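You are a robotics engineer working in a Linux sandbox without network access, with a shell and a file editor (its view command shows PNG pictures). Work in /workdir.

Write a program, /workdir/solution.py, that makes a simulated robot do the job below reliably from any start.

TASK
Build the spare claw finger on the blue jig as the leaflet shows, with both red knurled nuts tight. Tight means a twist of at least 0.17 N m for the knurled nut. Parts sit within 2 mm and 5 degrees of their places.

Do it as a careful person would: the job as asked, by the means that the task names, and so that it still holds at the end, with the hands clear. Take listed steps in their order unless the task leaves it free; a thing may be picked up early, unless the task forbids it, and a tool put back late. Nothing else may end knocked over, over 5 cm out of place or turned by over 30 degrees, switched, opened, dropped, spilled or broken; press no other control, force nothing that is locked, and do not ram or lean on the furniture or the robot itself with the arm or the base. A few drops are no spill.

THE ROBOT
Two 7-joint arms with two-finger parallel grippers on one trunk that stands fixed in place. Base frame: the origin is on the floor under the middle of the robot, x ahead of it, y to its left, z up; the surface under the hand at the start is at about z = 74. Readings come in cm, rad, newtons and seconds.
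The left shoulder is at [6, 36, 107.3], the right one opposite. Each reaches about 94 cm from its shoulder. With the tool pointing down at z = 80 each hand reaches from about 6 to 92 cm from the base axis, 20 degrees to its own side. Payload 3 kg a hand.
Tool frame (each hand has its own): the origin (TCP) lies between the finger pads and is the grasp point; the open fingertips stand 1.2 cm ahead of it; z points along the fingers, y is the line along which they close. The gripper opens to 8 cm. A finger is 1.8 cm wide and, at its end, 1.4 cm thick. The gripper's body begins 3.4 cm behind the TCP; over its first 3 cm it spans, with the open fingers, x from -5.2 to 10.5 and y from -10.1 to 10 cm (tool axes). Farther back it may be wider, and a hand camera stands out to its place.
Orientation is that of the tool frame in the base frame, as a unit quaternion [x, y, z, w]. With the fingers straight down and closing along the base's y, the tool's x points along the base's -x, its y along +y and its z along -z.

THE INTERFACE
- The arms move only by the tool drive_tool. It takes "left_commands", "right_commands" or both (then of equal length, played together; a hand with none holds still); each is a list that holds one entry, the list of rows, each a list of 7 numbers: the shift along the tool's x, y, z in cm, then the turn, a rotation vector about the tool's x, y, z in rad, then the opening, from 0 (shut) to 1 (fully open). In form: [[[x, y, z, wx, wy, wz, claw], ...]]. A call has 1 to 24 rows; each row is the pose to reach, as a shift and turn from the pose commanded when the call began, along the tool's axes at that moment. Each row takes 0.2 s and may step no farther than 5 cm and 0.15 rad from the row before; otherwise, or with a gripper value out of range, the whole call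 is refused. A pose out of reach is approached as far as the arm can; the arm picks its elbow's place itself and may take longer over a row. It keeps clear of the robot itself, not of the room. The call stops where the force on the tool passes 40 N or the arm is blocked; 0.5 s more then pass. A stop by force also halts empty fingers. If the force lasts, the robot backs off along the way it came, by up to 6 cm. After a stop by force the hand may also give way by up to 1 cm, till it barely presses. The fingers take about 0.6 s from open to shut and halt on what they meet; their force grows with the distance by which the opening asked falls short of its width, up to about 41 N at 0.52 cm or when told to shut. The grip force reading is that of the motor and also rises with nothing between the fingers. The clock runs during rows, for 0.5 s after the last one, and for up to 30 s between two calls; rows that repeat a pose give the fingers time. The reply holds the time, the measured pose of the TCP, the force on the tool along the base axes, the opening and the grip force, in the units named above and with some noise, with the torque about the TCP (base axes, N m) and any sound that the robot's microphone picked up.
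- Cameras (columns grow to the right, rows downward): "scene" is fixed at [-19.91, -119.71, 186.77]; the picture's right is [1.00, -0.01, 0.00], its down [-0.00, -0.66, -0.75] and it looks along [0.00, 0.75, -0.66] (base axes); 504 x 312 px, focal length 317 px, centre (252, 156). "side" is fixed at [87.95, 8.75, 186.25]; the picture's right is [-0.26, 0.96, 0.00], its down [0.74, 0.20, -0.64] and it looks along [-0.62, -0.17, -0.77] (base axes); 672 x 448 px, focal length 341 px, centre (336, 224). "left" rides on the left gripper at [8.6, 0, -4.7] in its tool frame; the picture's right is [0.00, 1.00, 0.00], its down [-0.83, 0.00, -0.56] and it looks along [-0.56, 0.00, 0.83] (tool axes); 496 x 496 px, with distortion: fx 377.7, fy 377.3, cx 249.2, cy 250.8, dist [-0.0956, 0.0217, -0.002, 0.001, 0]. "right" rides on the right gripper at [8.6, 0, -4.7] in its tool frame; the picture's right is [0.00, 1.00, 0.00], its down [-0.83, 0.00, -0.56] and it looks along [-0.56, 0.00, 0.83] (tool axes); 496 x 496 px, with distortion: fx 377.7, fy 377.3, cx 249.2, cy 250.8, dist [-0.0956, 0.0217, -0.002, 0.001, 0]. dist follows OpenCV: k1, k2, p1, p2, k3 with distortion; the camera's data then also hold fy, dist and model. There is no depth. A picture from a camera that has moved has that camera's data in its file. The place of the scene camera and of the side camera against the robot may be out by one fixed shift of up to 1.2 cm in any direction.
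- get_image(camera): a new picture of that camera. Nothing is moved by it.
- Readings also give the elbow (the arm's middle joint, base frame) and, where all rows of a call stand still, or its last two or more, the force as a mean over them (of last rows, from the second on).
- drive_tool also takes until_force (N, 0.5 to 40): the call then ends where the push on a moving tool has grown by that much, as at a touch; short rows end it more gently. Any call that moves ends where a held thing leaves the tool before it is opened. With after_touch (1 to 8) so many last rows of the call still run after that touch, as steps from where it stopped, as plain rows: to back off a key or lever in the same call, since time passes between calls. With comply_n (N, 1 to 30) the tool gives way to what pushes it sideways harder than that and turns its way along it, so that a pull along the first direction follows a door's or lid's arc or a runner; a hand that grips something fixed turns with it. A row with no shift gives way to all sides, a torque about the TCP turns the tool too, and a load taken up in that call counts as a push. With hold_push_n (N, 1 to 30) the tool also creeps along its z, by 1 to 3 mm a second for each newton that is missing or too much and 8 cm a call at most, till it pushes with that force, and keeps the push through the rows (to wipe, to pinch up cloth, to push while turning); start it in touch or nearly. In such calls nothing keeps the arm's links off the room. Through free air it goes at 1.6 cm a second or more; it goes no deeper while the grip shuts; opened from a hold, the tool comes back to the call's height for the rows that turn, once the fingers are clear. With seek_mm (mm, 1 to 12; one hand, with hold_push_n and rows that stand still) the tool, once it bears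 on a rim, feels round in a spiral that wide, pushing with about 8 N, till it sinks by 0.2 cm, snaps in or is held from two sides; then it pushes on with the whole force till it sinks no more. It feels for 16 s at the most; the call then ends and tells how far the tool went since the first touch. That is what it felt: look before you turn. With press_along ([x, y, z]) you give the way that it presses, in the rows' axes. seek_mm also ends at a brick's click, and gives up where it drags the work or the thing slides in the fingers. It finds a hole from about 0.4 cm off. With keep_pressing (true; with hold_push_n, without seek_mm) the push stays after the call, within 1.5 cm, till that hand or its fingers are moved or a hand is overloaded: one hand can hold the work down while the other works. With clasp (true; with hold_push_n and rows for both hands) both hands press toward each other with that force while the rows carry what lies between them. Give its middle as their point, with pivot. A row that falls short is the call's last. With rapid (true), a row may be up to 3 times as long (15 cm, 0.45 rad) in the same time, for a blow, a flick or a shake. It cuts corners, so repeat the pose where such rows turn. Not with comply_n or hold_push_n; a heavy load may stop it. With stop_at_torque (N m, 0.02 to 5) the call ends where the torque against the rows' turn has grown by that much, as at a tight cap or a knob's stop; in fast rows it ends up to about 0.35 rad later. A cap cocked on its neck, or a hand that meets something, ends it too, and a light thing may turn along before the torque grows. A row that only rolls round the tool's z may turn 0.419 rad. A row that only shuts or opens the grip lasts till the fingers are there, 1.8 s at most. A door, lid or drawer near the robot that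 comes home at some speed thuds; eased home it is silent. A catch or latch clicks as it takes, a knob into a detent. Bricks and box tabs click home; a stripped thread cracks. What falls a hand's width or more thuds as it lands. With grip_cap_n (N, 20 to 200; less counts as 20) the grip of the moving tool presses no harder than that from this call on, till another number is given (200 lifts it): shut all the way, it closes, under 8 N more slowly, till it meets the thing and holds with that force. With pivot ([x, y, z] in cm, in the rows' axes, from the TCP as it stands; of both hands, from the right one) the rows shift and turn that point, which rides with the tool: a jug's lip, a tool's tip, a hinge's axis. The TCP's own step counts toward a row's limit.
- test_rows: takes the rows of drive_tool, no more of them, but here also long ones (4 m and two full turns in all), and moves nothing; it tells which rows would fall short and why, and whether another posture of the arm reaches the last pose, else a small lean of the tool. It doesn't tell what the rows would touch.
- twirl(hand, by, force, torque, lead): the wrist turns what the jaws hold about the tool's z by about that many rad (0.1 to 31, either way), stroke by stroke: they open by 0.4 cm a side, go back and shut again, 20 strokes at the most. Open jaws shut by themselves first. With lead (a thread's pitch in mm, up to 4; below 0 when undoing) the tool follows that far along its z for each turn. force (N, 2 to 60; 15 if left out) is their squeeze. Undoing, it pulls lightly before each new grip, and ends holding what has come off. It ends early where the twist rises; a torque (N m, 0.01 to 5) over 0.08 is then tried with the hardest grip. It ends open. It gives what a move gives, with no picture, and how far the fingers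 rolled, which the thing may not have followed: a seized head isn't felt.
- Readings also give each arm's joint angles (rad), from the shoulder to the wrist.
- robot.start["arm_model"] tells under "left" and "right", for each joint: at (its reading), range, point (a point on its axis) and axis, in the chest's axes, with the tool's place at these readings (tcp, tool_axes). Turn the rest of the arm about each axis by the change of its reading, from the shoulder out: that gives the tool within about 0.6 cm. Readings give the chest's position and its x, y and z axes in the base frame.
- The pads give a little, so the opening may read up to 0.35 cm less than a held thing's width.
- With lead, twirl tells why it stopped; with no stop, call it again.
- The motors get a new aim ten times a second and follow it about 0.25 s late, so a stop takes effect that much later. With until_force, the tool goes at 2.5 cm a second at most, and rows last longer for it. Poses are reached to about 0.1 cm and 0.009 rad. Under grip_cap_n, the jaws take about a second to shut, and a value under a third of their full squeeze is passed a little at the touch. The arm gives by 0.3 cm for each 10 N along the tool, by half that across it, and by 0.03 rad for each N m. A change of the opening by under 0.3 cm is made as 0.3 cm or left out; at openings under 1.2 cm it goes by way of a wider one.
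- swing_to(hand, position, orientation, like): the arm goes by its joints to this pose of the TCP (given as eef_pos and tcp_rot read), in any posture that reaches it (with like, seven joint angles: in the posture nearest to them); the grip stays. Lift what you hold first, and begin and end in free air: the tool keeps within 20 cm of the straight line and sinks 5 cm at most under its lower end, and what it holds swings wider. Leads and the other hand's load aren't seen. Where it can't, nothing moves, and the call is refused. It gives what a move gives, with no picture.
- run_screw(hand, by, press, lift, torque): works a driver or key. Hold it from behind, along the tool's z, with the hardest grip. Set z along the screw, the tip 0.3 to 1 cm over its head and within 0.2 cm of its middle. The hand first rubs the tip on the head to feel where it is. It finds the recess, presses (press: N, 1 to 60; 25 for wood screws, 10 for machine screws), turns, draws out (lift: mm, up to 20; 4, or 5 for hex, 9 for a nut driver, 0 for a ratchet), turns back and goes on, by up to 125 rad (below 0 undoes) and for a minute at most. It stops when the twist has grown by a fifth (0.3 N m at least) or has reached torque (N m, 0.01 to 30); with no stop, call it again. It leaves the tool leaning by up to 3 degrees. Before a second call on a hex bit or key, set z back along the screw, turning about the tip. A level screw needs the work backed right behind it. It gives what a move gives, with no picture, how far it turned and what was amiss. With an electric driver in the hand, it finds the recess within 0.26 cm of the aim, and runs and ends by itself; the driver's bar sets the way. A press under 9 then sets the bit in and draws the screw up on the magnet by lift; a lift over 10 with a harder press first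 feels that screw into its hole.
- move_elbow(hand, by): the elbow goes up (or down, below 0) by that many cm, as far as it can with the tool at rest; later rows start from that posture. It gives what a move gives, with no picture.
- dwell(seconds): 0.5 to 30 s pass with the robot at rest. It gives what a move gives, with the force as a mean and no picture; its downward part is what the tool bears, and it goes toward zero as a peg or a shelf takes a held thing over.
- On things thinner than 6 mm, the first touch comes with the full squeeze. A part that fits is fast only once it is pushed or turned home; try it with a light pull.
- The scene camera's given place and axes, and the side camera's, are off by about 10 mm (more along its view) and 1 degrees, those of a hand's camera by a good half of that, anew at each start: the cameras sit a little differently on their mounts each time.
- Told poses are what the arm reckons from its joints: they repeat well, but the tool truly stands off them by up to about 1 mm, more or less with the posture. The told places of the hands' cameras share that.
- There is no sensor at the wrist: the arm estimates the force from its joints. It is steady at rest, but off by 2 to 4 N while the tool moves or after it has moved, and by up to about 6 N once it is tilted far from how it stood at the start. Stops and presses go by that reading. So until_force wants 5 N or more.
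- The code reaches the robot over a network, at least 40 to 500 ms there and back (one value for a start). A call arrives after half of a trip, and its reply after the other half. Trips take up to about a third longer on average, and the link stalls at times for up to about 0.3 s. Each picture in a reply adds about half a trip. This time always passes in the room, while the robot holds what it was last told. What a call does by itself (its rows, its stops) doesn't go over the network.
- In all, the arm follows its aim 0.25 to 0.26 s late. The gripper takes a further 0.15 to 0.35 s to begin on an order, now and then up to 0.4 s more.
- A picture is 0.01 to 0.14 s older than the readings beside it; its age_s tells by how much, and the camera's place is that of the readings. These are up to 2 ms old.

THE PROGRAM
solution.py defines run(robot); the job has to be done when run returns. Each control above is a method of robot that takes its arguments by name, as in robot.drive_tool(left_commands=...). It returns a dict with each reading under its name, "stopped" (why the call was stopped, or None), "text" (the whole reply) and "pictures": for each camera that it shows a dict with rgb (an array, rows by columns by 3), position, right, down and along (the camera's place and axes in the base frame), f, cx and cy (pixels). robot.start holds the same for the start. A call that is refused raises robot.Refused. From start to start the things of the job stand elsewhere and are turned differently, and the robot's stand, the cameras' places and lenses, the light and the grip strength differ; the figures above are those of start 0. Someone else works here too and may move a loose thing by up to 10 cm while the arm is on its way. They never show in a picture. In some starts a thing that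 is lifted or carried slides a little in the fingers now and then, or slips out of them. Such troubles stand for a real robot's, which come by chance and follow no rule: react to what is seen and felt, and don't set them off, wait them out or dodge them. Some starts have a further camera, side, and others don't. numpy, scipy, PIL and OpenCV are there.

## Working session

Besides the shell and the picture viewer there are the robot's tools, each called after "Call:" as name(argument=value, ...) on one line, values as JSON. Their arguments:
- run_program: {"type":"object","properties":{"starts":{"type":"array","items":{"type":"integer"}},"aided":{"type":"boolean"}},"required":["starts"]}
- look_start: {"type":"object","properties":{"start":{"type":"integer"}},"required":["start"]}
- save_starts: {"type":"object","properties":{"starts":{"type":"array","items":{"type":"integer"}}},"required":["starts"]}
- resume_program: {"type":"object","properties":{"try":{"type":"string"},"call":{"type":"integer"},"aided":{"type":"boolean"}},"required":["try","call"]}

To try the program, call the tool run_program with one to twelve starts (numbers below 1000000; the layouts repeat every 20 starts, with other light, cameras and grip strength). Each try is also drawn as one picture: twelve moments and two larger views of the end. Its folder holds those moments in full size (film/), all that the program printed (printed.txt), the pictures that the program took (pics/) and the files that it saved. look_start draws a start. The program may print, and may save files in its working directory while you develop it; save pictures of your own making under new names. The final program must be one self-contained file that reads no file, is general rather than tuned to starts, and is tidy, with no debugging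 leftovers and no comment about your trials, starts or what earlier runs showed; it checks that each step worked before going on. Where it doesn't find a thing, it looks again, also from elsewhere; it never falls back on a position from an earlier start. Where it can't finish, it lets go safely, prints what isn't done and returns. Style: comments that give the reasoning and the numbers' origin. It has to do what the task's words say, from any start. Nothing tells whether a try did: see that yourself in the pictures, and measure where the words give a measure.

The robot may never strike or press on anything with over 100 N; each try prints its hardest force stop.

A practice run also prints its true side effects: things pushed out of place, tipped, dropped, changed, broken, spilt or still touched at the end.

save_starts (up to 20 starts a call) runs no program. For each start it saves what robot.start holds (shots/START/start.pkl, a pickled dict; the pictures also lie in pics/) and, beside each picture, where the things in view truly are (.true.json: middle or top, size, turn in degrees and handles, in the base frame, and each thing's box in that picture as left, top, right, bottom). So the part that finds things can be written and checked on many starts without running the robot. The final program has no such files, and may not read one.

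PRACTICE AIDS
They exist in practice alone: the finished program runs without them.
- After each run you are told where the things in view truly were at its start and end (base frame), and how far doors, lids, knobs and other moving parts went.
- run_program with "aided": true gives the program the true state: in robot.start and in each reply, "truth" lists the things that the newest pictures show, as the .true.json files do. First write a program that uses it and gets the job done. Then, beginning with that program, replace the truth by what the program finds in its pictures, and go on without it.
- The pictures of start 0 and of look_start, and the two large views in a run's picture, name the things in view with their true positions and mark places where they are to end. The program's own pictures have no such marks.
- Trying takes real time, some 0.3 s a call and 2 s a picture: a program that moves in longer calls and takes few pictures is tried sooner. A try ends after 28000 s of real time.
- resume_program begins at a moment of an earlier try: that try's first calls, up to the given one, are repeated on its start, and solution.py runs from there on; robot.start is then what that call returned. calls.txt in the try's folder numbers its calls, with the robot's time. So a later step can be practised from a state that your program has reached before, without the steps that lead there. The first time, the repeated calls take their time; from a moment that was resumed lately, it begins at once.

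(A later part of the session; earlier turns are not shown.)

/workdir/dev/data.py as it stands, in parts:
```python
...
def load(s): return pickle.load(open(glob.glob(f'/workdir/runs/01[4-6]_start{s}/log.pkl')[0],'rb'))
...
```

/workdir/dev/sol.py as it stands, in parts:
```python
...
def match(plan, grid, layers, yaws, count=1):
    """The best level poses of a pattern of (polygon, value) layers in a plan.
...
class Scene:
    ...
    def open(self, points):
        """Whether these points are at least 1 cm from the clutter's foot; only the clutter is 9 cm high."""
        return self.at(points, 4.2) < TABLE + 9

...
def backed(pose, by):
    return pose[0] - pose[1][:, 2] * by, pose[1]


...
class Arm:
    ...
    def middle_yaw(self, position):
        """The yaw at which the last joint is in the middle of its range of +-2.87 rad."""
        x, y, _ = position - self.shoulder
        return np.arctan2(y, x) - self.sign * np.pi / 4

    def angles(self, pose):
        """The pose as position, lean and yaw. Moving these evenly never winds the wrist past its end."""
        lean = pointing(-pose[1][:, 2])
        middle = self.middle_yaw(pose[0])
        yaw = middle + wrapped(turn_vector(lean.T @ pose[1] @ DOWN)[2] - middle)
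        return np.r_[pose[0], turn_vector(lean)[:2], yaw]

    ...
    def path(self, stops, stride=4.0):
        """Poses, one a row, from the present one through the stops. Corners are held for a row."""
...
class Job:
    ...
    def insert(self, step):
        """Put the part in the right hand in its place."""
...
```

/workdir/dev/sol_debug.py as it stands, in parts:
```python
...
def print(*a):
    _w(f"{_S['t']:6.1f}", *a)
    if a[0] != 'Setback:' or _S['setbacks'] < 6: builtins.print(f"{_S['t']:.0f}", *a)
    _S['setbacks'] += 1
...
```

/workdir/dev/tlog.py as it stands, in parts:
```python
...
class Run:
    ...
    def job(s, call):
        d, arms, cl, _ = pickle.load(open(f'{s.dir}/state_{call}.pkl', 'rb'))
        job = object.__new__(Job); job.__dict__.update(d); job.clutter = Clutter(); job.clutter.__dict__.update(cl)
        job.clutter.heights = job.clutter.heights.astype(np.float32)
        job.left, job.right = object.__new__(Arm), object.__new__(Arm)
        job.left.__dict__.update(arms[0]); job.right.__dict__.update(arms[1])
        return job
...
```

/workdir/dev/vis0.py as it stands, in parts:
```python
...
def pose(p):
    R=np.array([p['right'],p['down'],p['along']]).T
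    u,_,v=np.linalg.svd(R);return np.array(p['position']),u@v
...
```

```bash
cd /workdir/runs; grep -v "last look\|at grip\|== call\|jig:" 023_start55/log.txt | sed -E 's/(nut|bushing|spacer) \[[^]]*\] //g' | sed -n '/ 190.8 locate/,$p' | cut -c1-165 | awk '!/survey/ || NR<14' | head -52
```

```text
 190.8 locate: bolt 0.64 [51.97 -5.4  74.43] z[-0.08  0.99 -0.08] x5 | TRUE [-0.07  0.1  -0.03] y-86 t94
 190.8 grip: pass it over 1.90 [52.01 -6.02 75.38] z[ 0.01 -0.08 -1.  ] x-86 
 204.0 Setback: the right hand does not hold the bolt (opening 1.00 cm)
 212.9    !! ['stopped in row 16 (right hand): the held thing left the tool; the commanded pose is now the measured one']
 212.9 Setback: the right hand did not get where it was sent
 245.2 sits: bolt 0.52 [-0.07  0.02 -0.13] 0.05 | TRUE [-0.11  0.03 -0.01] y31 t0
 261.9 survey: roller [ 51.57 -12.05  76.12] 
 290.6 survey: roller [ 51.57 -12.05  76.12] 
 313.2 survey: roller [ 51.57 -12.05  76.12] 
 337.1 survey: roller [ 51.57 -12.05  76.12] 
   ?? right hand would fall short: row 13, 14, 15, 16, 17, 18, 19, 20 (row 13: the arm is stretched; short by 1.3 cm and 0.105 rad; no c
   ?? right hand would fall short: row 13, 14, 15, 16, 17, 18, 19, 20 (row 13: the arm is stretched; short by 1.3 cm and 0.105 rad; no c
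   ?? right hand would fall short: row 15, 16, 17, 18, 19, 20 (row 15: the arm is stretched; short by 1.0 cm and 0.087 rad; no clear pos
   ?? right hand would fall short: row 9, 10, 11, 12, 13, 14, 15, 16, 17, 18, 19, 20 (row 9: the arm is stretched; short by 0.3 cm and 0
 356.0 Setback: no bolt is to be seen
   ?? right hand would fall short: row 13, 14, 15, 16, 17, 18, 19, 20 (row 13: the arm is stretched; short by 1.3 cm and 0.105 rad; no c
   ?? right hand would fall short: row 13, 14, 15, 16, 17, 18, 19, 20 (row 13: the arm is stretched; short by 1.3 cm and 0.105 rad; no c
   ?? right hand would fall short: row 15, 16, 17, 18, 19, 20 (row 15: the arm is stretched; short by 1.0 cm and 0.087 rad; no clear pos
   ?? right hand would fall short: row 9, 10, 11, 12, 13, 14, 15, 16, 17, 18, 19, 20 (row 9: the arm is stretched; short by 0.3 cm and 0
 471.0 Setback: no bolt is to be seen
   ?? right hand would fall short: row 13, 14, 15, 16, 17, 18, 19, 20 (row 13: the arm is stretched; short by 1.3 cm and 0.105 rad; no c
   ?? right hand would fall short: row 13, 14, 15, 16, 17, 18, 19, 20 (row 13: the arm is stretched; short by 1.3 cm and 0.105 rad; no c
   ?? right hand would fall short: row 15, 16, 17, 18, 19, 20 (row 15: the arm is stretched; short by 1.0 cm and 0.087 rad; no clear pos
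   ?? right hand would fall short: row 9, 10, 11, 12, 13, 14, 15, 16, 17, 18, 19, 20 (row 9: the arm is stretched; short by 0.3 cm and 0
 587.2 Setback: no bolt is to be seen
 653.8 locate: bolt 0.65 [46.63  1.11 74.42] z[-0.8   0.6  -0.08] x59 | TRUE [-0.13  0.09 -0.02] y-123 t93
 653.8 grip: pass it over 1.90 [47.13  0.73 75.37] z[ 0.06 -0.05 -1.  ] x-37 
 671.7 inspect: bolt [0.15 0.18 0.2 ] [-0.67  0.    0.89] [0. 0. 0.] [0. 0. 0.] | TRUE [-0.09 -0.1  -0.04] y158 t44
 681.3 hand over: 0.11 1.73 45.08 [-0.    0.71  0.71] 
 693.9 inspect: bolt [0.27 0.27 0.28] [-0.05 -0.    1.74] [-0. -0. -0.] [-0. -0.  0.] | TRUE [-0.11  0.02 -0.01] y61 t1
 699.9 put down: [   0. -180.] [ 0.02 -0.01 -0.01] 
 722.7 locate: bolt 0.55 [46.56  4.97 76.  ] z[-0.  0.  1.] x27 | TRUE [-0.06  0.03  0.  ] y61 t0
 722.7 grip: build it in 1.90 [46.56  4.97 77.5 ] z[ 0. -0. -1.] x7 
 742.8 inspect: bolt [0.31 0.35 0.35] [-0.02 -0.    1.48] [-0.   -0.   -0.22] [-0. -0.  0.] | TRUE [ 0.06  0.07 -0.01] y33 t1
 748.8 touch: [-0.04  0.04  0.18] [1.  0.3 2.7] 
 760.3 sits: bolt 0.65 [-0.01  0.05 -0.01] 0.30 | TRUE [-0.02 -0.02 -0.02] y33 t0
 778.0 plate: 0.93 [64.18 32.35 76.54] z[ 0. -0.  1.] x-4 
 780.9 plate: 0.96 [64.19 32.32 76.54] z[ 0. -0.  1.] x-4 
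 793.6 inspect: plate [0.75] [ 0.63 -1.25 -0.05] [0.11 0.02 0.42] [2.31 0.56 0.48] | TRUE [ 0.22 -0.06  0.25] y-90 t1
 805.9 touch: [-0.02 -0.06 -0.23] [-0.5 -1.6  4.9] 
 815.9 sits: plate 0.79 [ 0.03 -0.03  0.02] 0.54 | TRUE [-0.09 -0.07 -0.01] y-90 t0
 833.7 locate: spacer 0.86 [ 48.7  -23.45  76.1 ] z[-0.  0.  1.] x3 | TRUE [-0.1  -0.05 -0.  ] y145 t0
 833.7 grip: build it in 2.60 [ 48.7  -23.45  76.7 ] z[ 0. -0. -1.] x-39 
 852.1 inspect: [-0.03 -0.    0.6 ] [-0. -0.  0.] [-0.  0.  0.] | TRUE [-0.03 -0.01 -0.01] y-176 t0
 865.1 touch: [ 0.   -0.03  0.03] [-0.6  0.3  1. ] 
 876.8 sits: spacer 0.69 [ 0.05 -0.05  0.03] 3.01 | TRUE [-0.06 -0.03 -0.01] y-177 t0
 891.8 locate: spacer 0.79 [ 48.6  -29.06  75.  ] z[-0. -0.  1.] x-6 | TRUE [-0.1  -0.04  0.  ] y-106 t0
 891.8 grip: build it in 2.60 [ 48.6  -29.06  75.6 ] z[ 0.  0. -1.] x-76 
 912.4 inspect: [0.01 0.   0.63] [-0. -0. -0.] [-0. -0. -0.] | TRUE [ 0.03  0.03 -0.02] y-32 t0
 925.2 touch: [ 0.    0.02 -0.01] [-1.5  0.7  2.2] 
 936.4 sits: spacer 0.69 [ 0.07 -0.02  0.03] 1.94 | TRUE [-0.   -0.05 -0.02] y-32 t0
 951.1 locate: roller 0.88 [ 51.63 -11.92  76.32] z[ 1.   -0.02  0.  ] x-91 | TRUE [-0.13 -0.08 -0.12] y89 t90
```

```bash
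cd /workdir/runs; grep -v "last look\|at grip\|== call\|??" 023_start51/log.txt | sed -E 's/(nut|roller|bushing|spacer) \[[^]]*\] //g' | cut -c1-140 | uniq -f1 | head -36; echo; grep -n "??" 023_start51/log.txt | sed -E 's/row [0-9, ]+\(/(/' | cut -c1-150 | awk 'NR<3'; grep -c "??" 023_*/log.txt | tr '\n' ' '; echo;  grep -v "last look\|at grip\|== call\|jig:" 023_start55/log.txt | sed -n '/ 951.1 locate/,$p' | sed -E 's/row [0-9, ]+\(/(/' | cut -c1-165 | head -8
```

```text
  87.4 Setback: no bolt is to be seen
 105.2 survey: bolt [68.06 -6.16 74.77] bolt [51.12 -7.43 74.54] 
 131.9 locate: bolt 0.63 [67.94 -5.84 74.96] z[-0.15  0.98  0.16] x7 | TRUE [-0.14  0.24 -0.06] y-82 t77
 131.9 grip: pass it over 1.90 [68.06 -6.62 75.44] z[-0.02  0.16 -0.99] x-81 
 145.8 Setback: the right hand does not hold the bolt (opening 1.05 cm)
 154.6 Setback: the right hand does not hold the bolt (opening 1.02 cm)
 183.3 jig: [-0.01  0.02] 0.13 False 
 204.0 survey: bolt [51.68  4.85 74.76] bolt [51.12 -7.39 74.54] 
 226.7 locate: bolt 0.56 [51.45  5.05 74.43] z[-0.99  0.02 -0.14] x-159 | TRUE [-0.15 -0.05 -0.03] y179 t94
 226.7 grip: pass it over 1.90 [52.01  5.04 75.42] z[ 0.14 -0.   -0.99] x-1 
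 240.6 Setback: the right hand does not hold the bolt (opening 0.99 cm)
 276.0 jig: [-0.03  0.  ] 0.07 False 
 297.1 survey: bolt [51.09 -7.47 74.52] bolt [ 56.28 -38.58  74.47] 
 319.4 locate: bolt 0.57 [51.14 -7.18 74.49] z[ 0.06  1.   -0.06] x-2 | TRUE [-0.04  0.08 -0.09] y176 t94
 319.4 grip: pass it over 1.50 [51.1  -7.83 75.43] z[-0.   -0.06 -1.  ] x-93 
 334.8 Setback: the right hand does not hold the bolt (opening 0.99 cm)
 343.9 inspect: bolt [0.67 0.76 0.77] [-0.69  0.02  1.  ] [-0.  -0.   0.2] [-0. -0. -0.] | TRUE [-0.   -0.01  0.03] y-92 t87
 348.7 put down: [ 90. 180.] [ 0.05 -0.    0.89] 
 364.1 locate: bolt 0.40 [51.38  4.94 74.93] z[-1.   -0.   -0.01] x-94 | TRUE [-0.08  0.06 -0.53] y-180 t94
 364.1 Setback: the bolt is not where it was seen
 382.1 survey: bolt [ 55.92 -38.62  74.44] 
 408.8 survey: bolt [ 55.92 -38.62  74.44] bolt [52.58  6.72 74.6 ] 
 426.2 locate: bolt 0.50 [52.11  6.63 74.46] z[-0.98 -0.19 -0.02] x-87 | TRUE [-0.21 -0.03 -0.06] y-167 t93
 426.2 grip: pass it over 1.90 [52.77  6.76 75.37] z[ 0.02  0.   -1.  ] x11 
 437.1 Setback: the fingers met something 0.9 cm before the bolt
 456.9 survey: bolt [ 55.88 -38.63  74.45] 
 486.1 survey: bolt [ 55.88 -38.63  74.45] bolt [52.56  6.75 74.55] 
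 503.8 locate: bolt 0.51 [52.13  6.62 74.48] z[-0.98 -0.17 -0.07] x-138 | TRUE [-0.23 -0.02 -0.08] y-167 t93
 503.8 grip: pass it over 1.90 [52.75  6.73 75.43] z[ 0.07  0.01 -1.  ] x10 
 517.2 Setback: the fingers met something 0.8 cm before the bolt
 524.3 Not done: bolt, bolt, plate, spacer, spacer, roller, bushing, plate, nut, nut
cpu 66 MB 191

4:   ?? right hand would fall short: (row 4: joint 4 at its end (1 is at 
5:   ?? right hand would fall short: (row 4: joint 4 at its end (1 is at 
023_start40/log.txt:2 023_start41/log.txt:32 023_start42/log.txt:0 023_start43/log.txt:0 023_start44/log.txt:0 023_start45/log.txt:4 023_start47/log.txt:56 023_start50/log.txt:0 023_start51/log.txt:76 023_start52/log.txt:0 023_start55/log.txt:1104 023_start59/log.txt:0 
 951.1 locate: roller 0.88 [ 51.63 -11.92  76.32] z[ 1.   -0.02  0.  ] x-91 | TRUE [-0.13 -0.08 -0.12] y89 t90
 951.1 grip: stand it up 3.50 [ 51.19 -11.91  76.67] z[ 0.64 -0.02 -0.77] x-1 
   ?? right hand would fall short: (row 11: joint 3 at its end (1 is at the shoulder); short 
   ?? right hand would fall short: (row 10: joint 3 at its end (1 is at the shoulder); sh
   ?? right hand would fall short: (row 11: joint 3 at its end (1 is at the shoulder); short 
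   ?? right hand would fall short: (row 10: joint 3 at its end (1 is at the shoulder); sh
 974.7 inspect: roller [0.65 0.79 0.83] [ 0.13 -0.    0.57] [-0.12  0.    0.39] [ 0.   -6.04 -0.  ] | TRUE [-0.14  0.04  0.35] y33 t19
 981.1 put down: [20. 45.] [-0.01  0.01 -0.09] 
```

```bash
cd /workdir; sed -n '30,34p' runs/023_start51/calls.txt | cut -c1-300; python3 - <<'EOF'
import pickle, sys, numpy as np
sys.path.insert(0,'/workdir/dev')
s=pickle.load(open('/workdir/shots/0/start.pkl','rb'))
m=s['arm_model']['right']
print(type(m), list(m) if isinstance(m,dict) else len(m))
for j in m['joints']: print(j)
print(m['tcp'], m['tool_axes'])
from tlog import *
for run in ('023_start51','023_start55'):
    r=Run(run); calls = sorted(int(f.split('_')[-1][:-4]) for f in glob.glob(r.dir + '/state_*.pkl'))
    for c in (calls[3:5] if '51' in run else calls[-17:-14]):
        a=r.job(c).right; print(run,c,a.pose[0],a.pose[1][:,2],np.degrees(a.angles(a.pose)[5]), np.linalg.norm(backed(a.pose,21)[0]-a.shoulder))
EOF
sed -n '/ 951.1 locate/,$p' runs/023_start55/log.txt | grep "??" | sed -E 's/row [0-9, ]+\(row [0-9]+/(/' | cut -c30-90 | sed -E 's/[0-9]+\.[0-9]*//g' | sort | uniq -c | sort -rn | head -5
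```

```text
30 46.9 s get_image
31 47.6 s test_rows
32 48.1 s test_rows
33 48.6 s test_rows
34 49.0 s test_rows
<class 'dict'> ['at', 'range', 'point', 'axis', 'slides', 'tcp', 'tool_axes']
    269 hort: (: joint 6, 7 at its end (1 is at the
    141 hort: (: joint 6, 7 at its end (1 is 
    140 hort: (: joint 6, 7 at its end (1 is at 
    126 hort: (: joint 6, 7 at its e
    100 hort: (: joint 6, 7 at its end (1 is at the shoulTraceback (most recent call last):
  File "<stdin>", line 6, in <module>
KeyError: 'joints'
```

```bash
cd /workdir/dev; python3 - <<'EOF'
from tlog import *
s=pickle.load(open('/workdir/shots/0/start.pkl','rb'))
for side in ('right','left'):
    m=s['arm_model'][side]
    for k in m if side=='right' else ('range','at'): print(k, np.round(np.array(m[k],float),2).tolist())
for run in ('023_start51','023_start55'):
    r=Run(run); calls = sorted(int(f.split('_')[-1][:-4]) for f in glob.glob(r.dir + '/state_*.pkl'))
    for c in (calls[3:5] if '51' in run else calls[-17:-14]):
        a=r.job(c).right; print(run,c,a.pose[0],a.pose[1][:,2],np.degrees(a.angles(a.pose)[5]), np.linalg.norm(backed(a.pose,21)[0]-a.shoulder), a.angles(a.pose)[5]-a.middle_yaw(a.pose[0]))
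EOF
```

```text
at [-0.03, -0.17, 0.01, 2.32, 0.0, 0.99, -0.02]
range [[-2.86, 2.86], [-1.73, 1.73], [-2.86, 2.86], [0.1, 3.04], [-2.86, 2.86], [-0.58, 3.12], [-3.65, 2.08]]
point [[6.0, -36.0, 0.0], [6.0, -36.0, 0.0], [0.67, -35.84, 31.15], [8.8, -36.01, 32.54], [45.42, -36.8, 18.37], [45.42, -36.8, 18.37], [54.22, -36.99, 7.67]]
axis [[0.0, 0.0, 1.0], [0.03, 1.0, 0.0], [-0.17, 0.0, 0.99], [0.02, 1.0, -0.0], [0.84, -0.02, -0.55], [0.02, 1.0, 0.0], [-0.0, 0.0, -1.0]]
slides [0.0, 0.0, 0.0, 0.0, 0.0, 0.0, 0.0]
tcp [54.22, -36.98, -2.33]
tool_axes [[-1.0, 0.0, 0.0], [0.0, 1.0, 0.0], [-0.0, 0.0, -1.0]]
range [[-2.86, 2.86], [-1.73, 1.73], [-2.86, 2.86], [0.1, 3.04], [-2.86, 2.86], [-0.58, 3.12], [-3.65, 2.08]]
at [0.49, 0.0, 0.15, 2.21, -0.0, 0.93, 0.64]
023_start51 34 [63.52 10.49 90.95] [-0.12 -0.32 -0.94] 69.89822546631011 80.26496631010339 -0.24518953381289288
023_start51 109 [51.58 25.01 96.49] [-0.1   0.   -0.99] -0.11470622697947143 78.13151688314194 -1.7165599743001754
023_start55 499 [59.93 -3.83 82.75] [ 0.01  0.   -1.  ] 99.81663839733528 62.763821115092156 0.41887850274328065
023_start55 533 [60.07  9.53 82.83] [ 0.   -0.01 -1.  ] 99.81663839733527 70.79140783756871 0.25686643207470894
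023_start55 562 [45.44  3.93 78.95] [ 0.27  0.27 -0.92] 45.07797905758008 48.87224763221066 -0.790210710899776
```

```bash
cd /workdir/runs; sed -n '/ 5[3-9][0-9].[0-9] at grip/,/no spacer/p' 023_start41/log.txt | grep -v "??\|survey\|== call" | cut -c1-150 | head -16; echo; grep -B7 -A6 "spacer does not sit" 023_start47/log.txt | grep -v "??\|survey\|== call" | cut -c1-150; python3 - <<'EOF'
import glob,re,numpy as np
from collections import defaultdict
D=defaultdict(list)
for f in glob.glob('/workdir/runs/02[23]_*/log.txt'):
    for l in open(f):
        m=re.match(r' *[\d.]+ sits: (\w+) ([\d.]+) \[(.*?)\] ([\d.]+) \| TRUE \[(.*?)\] y\S+ t(\d+)',l)
        if m:
            t=np.array(m[5].split(),float)
            if abs(t[2])<0.1 and np.hypot(*t[:2])<0.25: D[m[1]].append([float(m[2]),*map(float,m[3].split()),float(m[4])])
np.set_printoptions(precision=2,suppress=True)
for k,v in D.items():
    v=np.array(v); print(k,len(v),'score',v[:,0].min(),np.median(v[:,0]),'aside max',np.hypot(v[:,1],v[:,2]).max().round(2),'dz',np.percentile(v[:,3],[0,50,100]),'lean',np.percentile(v[:,4],[50,100]))
EOF
```

```text
 543.1 at grip: 0.08 [0.07 0.03 0.04] 
 549.7 inspect: plate [0.71] [ 0.58 -1.34  0.01] [0.06 0.08 0.24] [1.61 0.9  0.66] | TRUE [0.21 0.02 0.09] y-90 t0
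 560.0 touch: [-0.03 -0.05 -0.22] [ 0.  -0.6  3.3] 
 569.3 jig: [0.02 0.02] 0.32 False 
 569.3 sits: plate 0.78 [ 0.05 -0.05  0.  ] 1.56 | TRUE [-0.08 -0.02 -0.  ] y-90 t0
 569.3 Setback: the plate does not sit in its place
 578.1 jig: [0.04 0.01] 0.22 False 
 592.8 jig: [-0.03  0.01] -0.18 False 
 592.8 sits: bushing 0.18 [-0.02  0.03 -0.03] 3.88 | TRUE [0.08 0.   0.  ] y158 t0
 601.0 jig: [ 0.02 -0.01] -0.11 False 
 601.0 sits: roller 0.19 [-0.1   0.04 -0.14] 3.92 | TRUE [-0.02  0.    0.01] y35 t0
 608.9 jig: [-0.03 -0.  ] -0.07 False 
 608.9 sits: spacer 0.19 [ 0.07  0.   -0.04] 1.60 | TRUE [-0.02  0.    0.01] y111 t180
 616.5 jig: [0.02 0.  ] -0.06 False 
 616.5 sits: spacer 0.30 [ 0.05 -0.06 -0.3 ] 1.46 | TRUE [-0.01  0.    0.01] y114 t0
 735.7 Setback: no spacer is to be seen

 281.2 last look: 0.88 [ 0.02  0.   -0.  ] 
 286.6 at grip: 0.09 [0.07 0.04 0.04] 
 294.3 inspect: spacer [0.89 0.91 0.93] [-0.07  0.    0.64] [0. 0. 0.] [ 0. -0. -0.] | TRUE [0.07 0.05 0.09] y-145 t0
 294.3 jig: [-0.05 -0.02] -0.07 False 
 304.5 touch: [ 0.03 -0.03  0.  ] [ 0.1 -0.5  0.6] 
 314.4 jig: [-0.04 -0.04] 0.02 False 
 314.4 sits: spacer 0.58 [ 0.01  0.03 -0.17] 1.21 | TRUE [ 0.03 -0.02  0.  ] y-145 t0
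 314.4 Setback: the spacer does not sit in its place
 325.6 jig: [0.03 0.02] 0.28 False 
 337.2 jig: [-0.02  0.06] -0.08 False 
 337.2 sits: spacer 0.60 [ 0.    0.05 -0.11] 2.13 | TRUE [ 0.02 -0.05 -0.  ] y-49 t0
bolt 41 score 0.52 0.62 aside max 0.07 dz [-0.13 -0.02  0.09] lean [0.58 1.58]
plate 33 score 0.65 0.77 aside max 0.1 dz [-0.09  0.    0.11] lean [0.77 1.56]
spacer 47 score 0.19 0.68 aside max 0.1 dz [-0.3  -0.05  0.07] lean [2.57 4.48]
roller 21 score 0.19 0.7 aside max 0.11 dz [-0.14 -0.03  0.  ] lean [2.79 4.17]
bushing 18 score 0.18 0.82 aside max 0.11 dz [-0.03  0.05  0.08] lean [2.59 3.88]
nut 22 score 0.87 0.89 aside max 0.05 dz [-0.03  0.01  0.04] lean [1.75 2.36]
```

```bash
cd /workdir; wc -l src/*; cat dev/build.sh; ls dev; ls runs | tail -20
```

```text
   92 src/a_head.py
   77 src/b_view.py
  121 src/c_maps.py
  203 src/d_jig.py
  157 src/e_parts.py
  136 src/f_scene.py
  219 src/g_arm.py
  100 src/h_grip.py
  668 src/i_job.py
 1773 total
#!/bin/bash
# build.sh [d [RESUME [LIMIT]]]
cat /workdir/src/[a-z]_*.py > /workdir/dev/sol.py
cat /workdir/dev/sol.py /workdir/dev/debug_tail.py > /workdir/dev/sol_debug.py
if [ "$1" = d ]; then
  cp /workdir/dev/sol_debug.py /workdir/solution.py
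  [ -n "$2" ] && [ "$2" != - ] && sed -i "s#^RESUME = None#RESUME = '/workdir/runs/$2.pkl'#" /workdir/solution.py
  [ -n "$3" ] && sed -i "s#^LIMIT = .*#LIMIT = $3#" /workdir/solution.py
fi
if [ "$1" = f ]; then grep -v "^ *trace_\(log\|round\)(" /workdir/dev/sol.py > /workdir/solution.py; fi
exit 0
a.png
acc.pkl
base0.py
base1.py
big.pkl
bigba.py
bigba2.py
build.sh
cal.pkl
col.py
collect1.py
crops.py
data.py
dbg.py
debug_tail.py
grey.py
maps.py
meas.py
meas2.py
mont.py
o1
o2
obs.pkl
shape.py
sol.py
sol_debug.py
t1.py
t2.py
t3.py
tcal.py
tfit.py
tgrip.py
tlog.py
tmc.py
tplate.py
truth.py
tsurvey.py
tsurvey2.py
vis0.py
zoomk.py
022_start23
022_start26
022_start28
022_start29
022_start32
022_start33
022_start34
022_start36
023_start40
023_start41
023_start42
023_start43
023_start44
023_start45
023_start47
023_start50
023_start51
023_start52
023_start55
023_start59
```

```bash
cd /workdir; cat src/a_head.py src/b_view.py src/c_maps.py
```

```text
from collections import Counter, namedtuple
from itertools import product

import cv2
import numpy as np
from scipy.spatial.transform import Rotation

# ---------------------------------------------------------------------------
# Geometry. Lengths are in cm, angles in rad. A pose is (position, rotation).
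# ---------------------------------------------------------------------------
UP = np.array([0.0, 0.0, 1.0])
DOWN = np.diag([-1.0, 1.0, -1.0])  # the tool with its fingers straight down
TABLE = 74.0

# A hand camera's nominal place in its tool frame (columns: right, down, along).
CAMERA_AT = np.array([8.6, 0.0, -4.73])
CAMERA_AXES = np.array([[0, 1, 0], [-0.827, 0, -0.562], [-0.562, 0, 0.827]]).T

# The jig, measured in hand-camera pictures. Its frame lies on the table under
# its middle, with y along its length. Outlines run clockwise seen from above.
JIG_TOP = 1.0
JIG_BLUE = np.array([(-4.485, -10.98), (-4.485, 10.98), (4.485, 10.98), (4.485, -10.98)])
JIG_YELLOW = np.array([
    (-3.33, -7.293), (-2.956, -5.584), (0.192, -5.584), (0.007, 4.307),
    (-3.63, 7.527), (-3.176, 10.0), (-1.124, 10.234), (2.62, 6.495),
    (2.406, 4.416), (2.41, -8.271), (1.497, -9.414), (0.141, -9.412)])
POST_TOP = 2.4
SOCKETS = np.array([(0.8, -7.6), (1.0, 5.7)])
ROLLER_POST, BUSHING_POST = np.array([(-1.6, -6.9), (-1.8, 8.5)])

# A plate, in the frame that the jig has when the plate lies on it, with z = 0 on its upper face.
PLATE = np.array([
    (-3.1, -7.2), (-2.8, -5.8), (0.4, -5.8), (0.2, 4.4), (-3.4, 7.6), (-3.0, 9.8),
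    (-1.2, 10.0), (2.4, 6.4), (2.2, 4.4), (2.2, -8.2), (1.4, -9.2), (0.2, -9.2)])
PLATE_THICK = 0.4


def box(x0, x1, y0, y1):
    return np.array([(x0, y0), (x0, y1), (x1, y1), (x1, y0)], float)


# The board on and round which the small parts lie, with its two pale blocks and two pegs.
BOARD, BOARD_TOP = box(-9.1, 9.1, -9.1, 9.1), 1.1
BLOCKS, BLOCK_TOP = [box(-1.7, 1.7, -2.7, 8.3), box(4.3, 7.3, -2.7, 8.3)], 1.7
PEGS, PEG_TOP = np.array([(0, -5.6), (5.8, -5.6)]), 2.3


def turn(vector):
    return Rotation.from_rotvec(vector).as_matrix()


def turn_vector(rotation):
    return Rotation.from_matrix(rotation).as_rotvec()


def yawed(angle):
    return turn(UP * angle)


def unit(vector):
    return vector / (np.linalg.norm(vector, axis=-1, keepdims=True) + 1e-12)


def lifted(xy, z):
    xy = np.asarray(xy, float)
    return np.concatenate([xy, np.full(xy.shape[:-1] + (1,), z)], -1)


def placed(pose, points):
    """Points given in the pose's frame, in the frame that the pose is given in."""
    return np.asarray(points) @ pose[1].T + pose[0]


def local(pose, points):
    return (np.asarray(points) - pose[0]) @ pose[1]


def nudged(pose, step):
    """The pose after a shift (step[:3]) and a turn (step[3:]) in its own axes."""
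    return pose[0] + pose[1] @ step[:3], pose[1] @ turn(step[3:6])


def rim(polygon, z, spacing=0.3):
    """Points along a clockwise polygon, clear of its corners, and their outward normals."""
    points, normals = [], []
    for a, b in zip(polygon, np.roll(polygon, -1, 0)):
        length = np.linalg.norm(b - a)
        along = (b - a) / length
        for s in np.linspace(0.25, length - 0.25, max(2, int(length / spacing))):
            points.append(a + s * along)
            normals.append((-along[1], along[0]))
    return lifted(points, z), lifted(normals, 0)


# ---------------------------------------------------------------------------
# Pictures
# ---------------------------------------------------------------------------
class View:
    """A hand-camera picture with the pose of the camera and of the tool."""

    def __init__(self, picture, mount, opening):
        self.rgb = picture["rgb"].astype(np.float32)
        self.focal = np.array([picture["f"], picture.get("fy", picture["f"])])
        self.centre = np.array([picture["cx"], picture["cy"]])
        self.dist = np.array(picture.get("dist", np.zeros(5)), float)
        axes = np.array([picture["right"], picture["down"], picture["along"]]).T
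        self.told = np.array(picture["position"], float), turn(turn_vector(axes))
        tool_axes = self.told[1] @ turn(turn_vector(CAMERA_AXES)).T
        self.tool = self.told[0] - tool_axes @ CAMERA_AT, tool_axes
        self.pose = nudged(self.told, mount)
        self.opening = opening
        self.maps = {}

    def project(self, points, pose=None):
        q = local(pose or self.pose, points)
        depth = np.maximum(q[..., 2], 0.1)
        x, y = q[..., 0] / depth, q[..., 1] / depth
        k1, k2, p1, p2 = self.dist[:4]
        r2 = np.minimum(x * x + y * y, 2)  # the lens model holds only near the picture
        radial = 1 + k1 * r2 + k2 * r2 * r2
        bent = np.stack([x * radial + 2 * p1 * x * y + p2 * (r2 + 2 * x * x),
                         y * radial + 2 * p2 * x * y + p1 * (r2 + 2 * y * y)], -1)
        return bent * self.focal + self.centre

    def rays(self, pixels):
        """Unit directions, in the base frame, in which these pixels look."""
        xy = ((np.asarray(pixels, float) - self.centre) / self.focal).reshape(-1, 1, 2)
        xy = cv2.undistortPoints(xy, np.eye(3), self.dist).reshape(-1, 2)
        return unit(lifted(xy, 1) @ self.pose[1].T)

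    def on_plane(self, pixels, z):
        rays = self.rays(pixels)
        return self.pose[0] + rays * ((z - self.pose[0][2]) / np.minimum(rays[:, 2:], -0.02))

    def __getitem__(self, name):
        if name not in self.maps:
            self.maps[name] = MAPS[name](self).astype(np.float32)
        return self.maps[name]


def sample(image, pixels, outside=None):
    """Bilinear samples of an image at an array of pixel places."""
    grid = np.asarray(pixels, np.float32)
    if grid.size == 0:
        return np.zeros(grid.shape[:-1])
    flat = grid.reshape(-1, grid.shape[-2], 2)
    border = cv2.BORDER_REPLICATE if outside is None else cv2.BORDER_CONSTANT
    values = cv2.remap(image, flat, None, cv2.INTER_LINEAR, borderMode=border, borderValue=outside or 0)
    return values.reshape(grid.shape[:-1] + image.shape[2:])


def trace(view, name, points, normals, reach, least, along=None):
    """Where the map `name` falls off fastest near a model's edge points.

    Returns which points have such an edge, its pixels and its normals in the picture.
    """
    pixels = view.project(points)
    tangent = view.project(points + 0.01 * (np.cross(UP, normals) if along is None else along)) - pixels
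    across = unit(tangent[:, ::-1] * (1, -1))
    across *= np.sign(((view.project(points + 0.01 * normals) - pixels) * across).sum(1))[:, None]
    steps = np.arange(-reach - 2, reach + 2.1, 0.5)
    line = pixels[:, None] + across[:, None] * steps[:, None]
    profile = sample(view[name], line)
    fall, steps = profile[:, :-2] - profile[:, 2:], steps[1:-1]
    best = fall[:, 3:-3].argmax(1) + 3
    height = fall[np.arange(len(fall)), best]
    weight = np.clip(fall - 0.25 * height[:, None], 0, None) * (abs(steps - steps[best, None]) <= 2)
    found = pixels + across * ((weight @ steps) / (weight.sum(1) + 1e-9))[:, None]
    return (height > least) & (sample(view["clear"], found, 0) > 0.99), found, across


def finger_pieces(opening):
    """Corners of the convex pieces of both fingers in the tool frame.

    The pad is 1.8 wide, 1.4 thick at its end and rounded there; behind it the
    finger slants outward to the gripper's body.
    """
    tip = [(0.5, 0, 1.4, 1.2), (0.9, 0, 1.4, 0.8), (0.9, 0, 1.6, -0.7)]
    shank = [(0.95, 0.9, 1.8, -0.7), (1.05, 1.3, 2.7, -3.0), (1.05, 1.3, 2.7, -3.6)]
    return [np.array([(sx * x, side * (opening / 2 + y), z)
                      for x, inner, outer, z in piece for y in (inner, outer) for sx in (-1, 1)])
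            for side in (-1, 1) for piece in (tip, shank)]


def clear_map(view, margin=3):
    """1 where the picture shows the room, 0 at its border and on the own fingers."""
    clear = np.zeros(view.rgb.shape[:2], np.uint8)
    clear[3:-3, 3:-3] = 1
    for piece in finger_pieces(view.opening):
        hull = cv2.convexHull(view.project(placed(view.tool, piece)).round().astype(np.int32))
        cv2.fillConvexPoly(clear, hull, 0)
        cv2.polylines(clear, [hull], True, 0, 2 * margin)
    return clear


def blue_map(view):
    red, _, blue = view.rgb.transpose(2, 0, 1)
    return blue - red


def yellow_map(view):
    red, green, blue = view.rgb.transpose(2, 0, 1)
    return (red + green) / 2 - blue


def jig_map(view):
    """+1 on the jig's blue, -1 on its yellow, 0 elsewhere."""
    red, green, blue = cv2.blur(view.rgb, (3, 3)).transpose(2, 0, 1) + 4
    return 1.0 * ((blue > 1.3 * red) & (blue > 1.1 * green)) - ((blue < 0.4 * green) & (green > 0.7 * red))


def ramp(values, low, high):
    return np.clip((values - low) / (high - low), 0, 1)


def tone_map(view):
    """Per pixel: greyness, hue and brightness.

    Table and boards are all of wood, whose blue-to-red ratio lies on one line
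    over brightness. Greyness is the height above that line, so it does not
    depend on the light or the camera's cast. Hue is 0 for red, 1 for yellow.
    """
    red, green, blue = cv2.GaussianBlur(view.rgb, (0, 0), 0.6).transpose(2, 0, 1) + 6
    ratio, hue = blue / red, (green - blue) / np.maximum(red - blue, 4)
    wood = (view["clear"] > 0) & (ratio > 0.25) & (ratio < 0.8) & (hue > 0.35) & (red > 50)
    # Two made-up points on the usual line keep the fit sound where little wood shows.
    line = np.polyfit(np.r_[red[wood][::7], [60, 220] * 50], np.r_[ratio[wood][::7], [0.42, 0.66] * 50], 1)
    return np.dstack([ratio - np.polyval(line, red), hue, np.maximum(red - 0.6 * blue, 0.45 * blue)])


def vivid_map(low, high):
    def vivid(view):
        grey, hue, bright = view["tone"].transpose(2, 0, 1)
        return (ramp(grey, -0.08, -0.2) * ramp(hue, low - 0.04, low + 0.04)
                * ramp(hue, high + 0.04, high - 0.04) * ramp(bright, 22, 38))
    return vivid


def nut_map(view):
    """Red, but for the bore: a spot much darker than the red that encloses it."""
    red = vivid_map(-0.3, 0.16)(view)
    bright = red * view["tone"][..., 2]
    around = cv2.morphologyEx(bright, cv2.MORPH_CLOSE, cv2.getStructuringElement(cv2.MORPH_ELLIPSE, (25, 25)))
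    return red * ramp(view["tone"][..., 2] / (around + 1), 0.5, 0.7)


def near_blue(view, size):
    return cv2.dilate(np.uint8((view["tone"][..., 0] > 0.9) & (view["tone"][..., 2] > 25)), np.ones((size, size))) > 0


def brass_map(view):
    """Glints, and yellow that may be the jig's, tell nothing."""
    grey, hue, _ = view["tone"].transpose(2, 0, 1)
    unsure = (near_blue(view, 61) & (hue > 0.75) & (grey < 0)) | ((view.rgb[..., 1] > 240) & (hue > 0.75))
    return np.where(unsure, np.nan, vivid_map(0.33, 1.0)(view))


def steel_map(view):
    grey, _, bright = view["tone"].transpose(2, 0, 1)
    # Where the jig's blue blurs into wood or yellow, a grey seam arises.
    seam = near_blue(view, 7) & (grey < 0.9)
    return np.where(seam, np.nan, ramp(grey, 0.05, 0.2) * ramp(bright, 18, 28) * (grey < 0.9))


def dark_map(view):
    grey, _, bright = view["tone"].transpose(2, 0, 1)
    return ramp(bright - 60 * np.clip(grey, 0, 0.35), 36, 18)


def brown_map(view):
    """1 on wood that is redder than the table, -1 on other wood."""
    hue, wood = view["tone"][..., 1], 1 - view["foreign"]
    table = np.percentile(hue[wood > 0], 70) if wood.any() else 0
    return wood * (2 * ramp(table - hue, 0.05, 0.15) - 1)


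def plate_map(view):
    grey, _, bright = view["tone"].transpose(2, 0, 1)
    return 100 * ramp(grey, 0.02, 0.3) * ramp(grey, 0.9, 0.6) * ramp(bright, 20, 45)


def foreign_map(view):
    """1 on all that is not wood."""
    return abs(view["tone"][..., 0]) > 0.12


MAPS = {"clear": clear_map, "blue": blue_map, "yellow": yellow_map, "jig": jig_map, "tone": tone_map,
        "brown": brown_map, "light": lambda view: view.rgb[..., 1], "plate": plate_map, "foreign": foreign_map,
        "bolt": steel_map, "spacer": dark_map, "nut": nut_map,
        "roller": vivid_map(0.1, 0.45), "bushing": brass_map}
```

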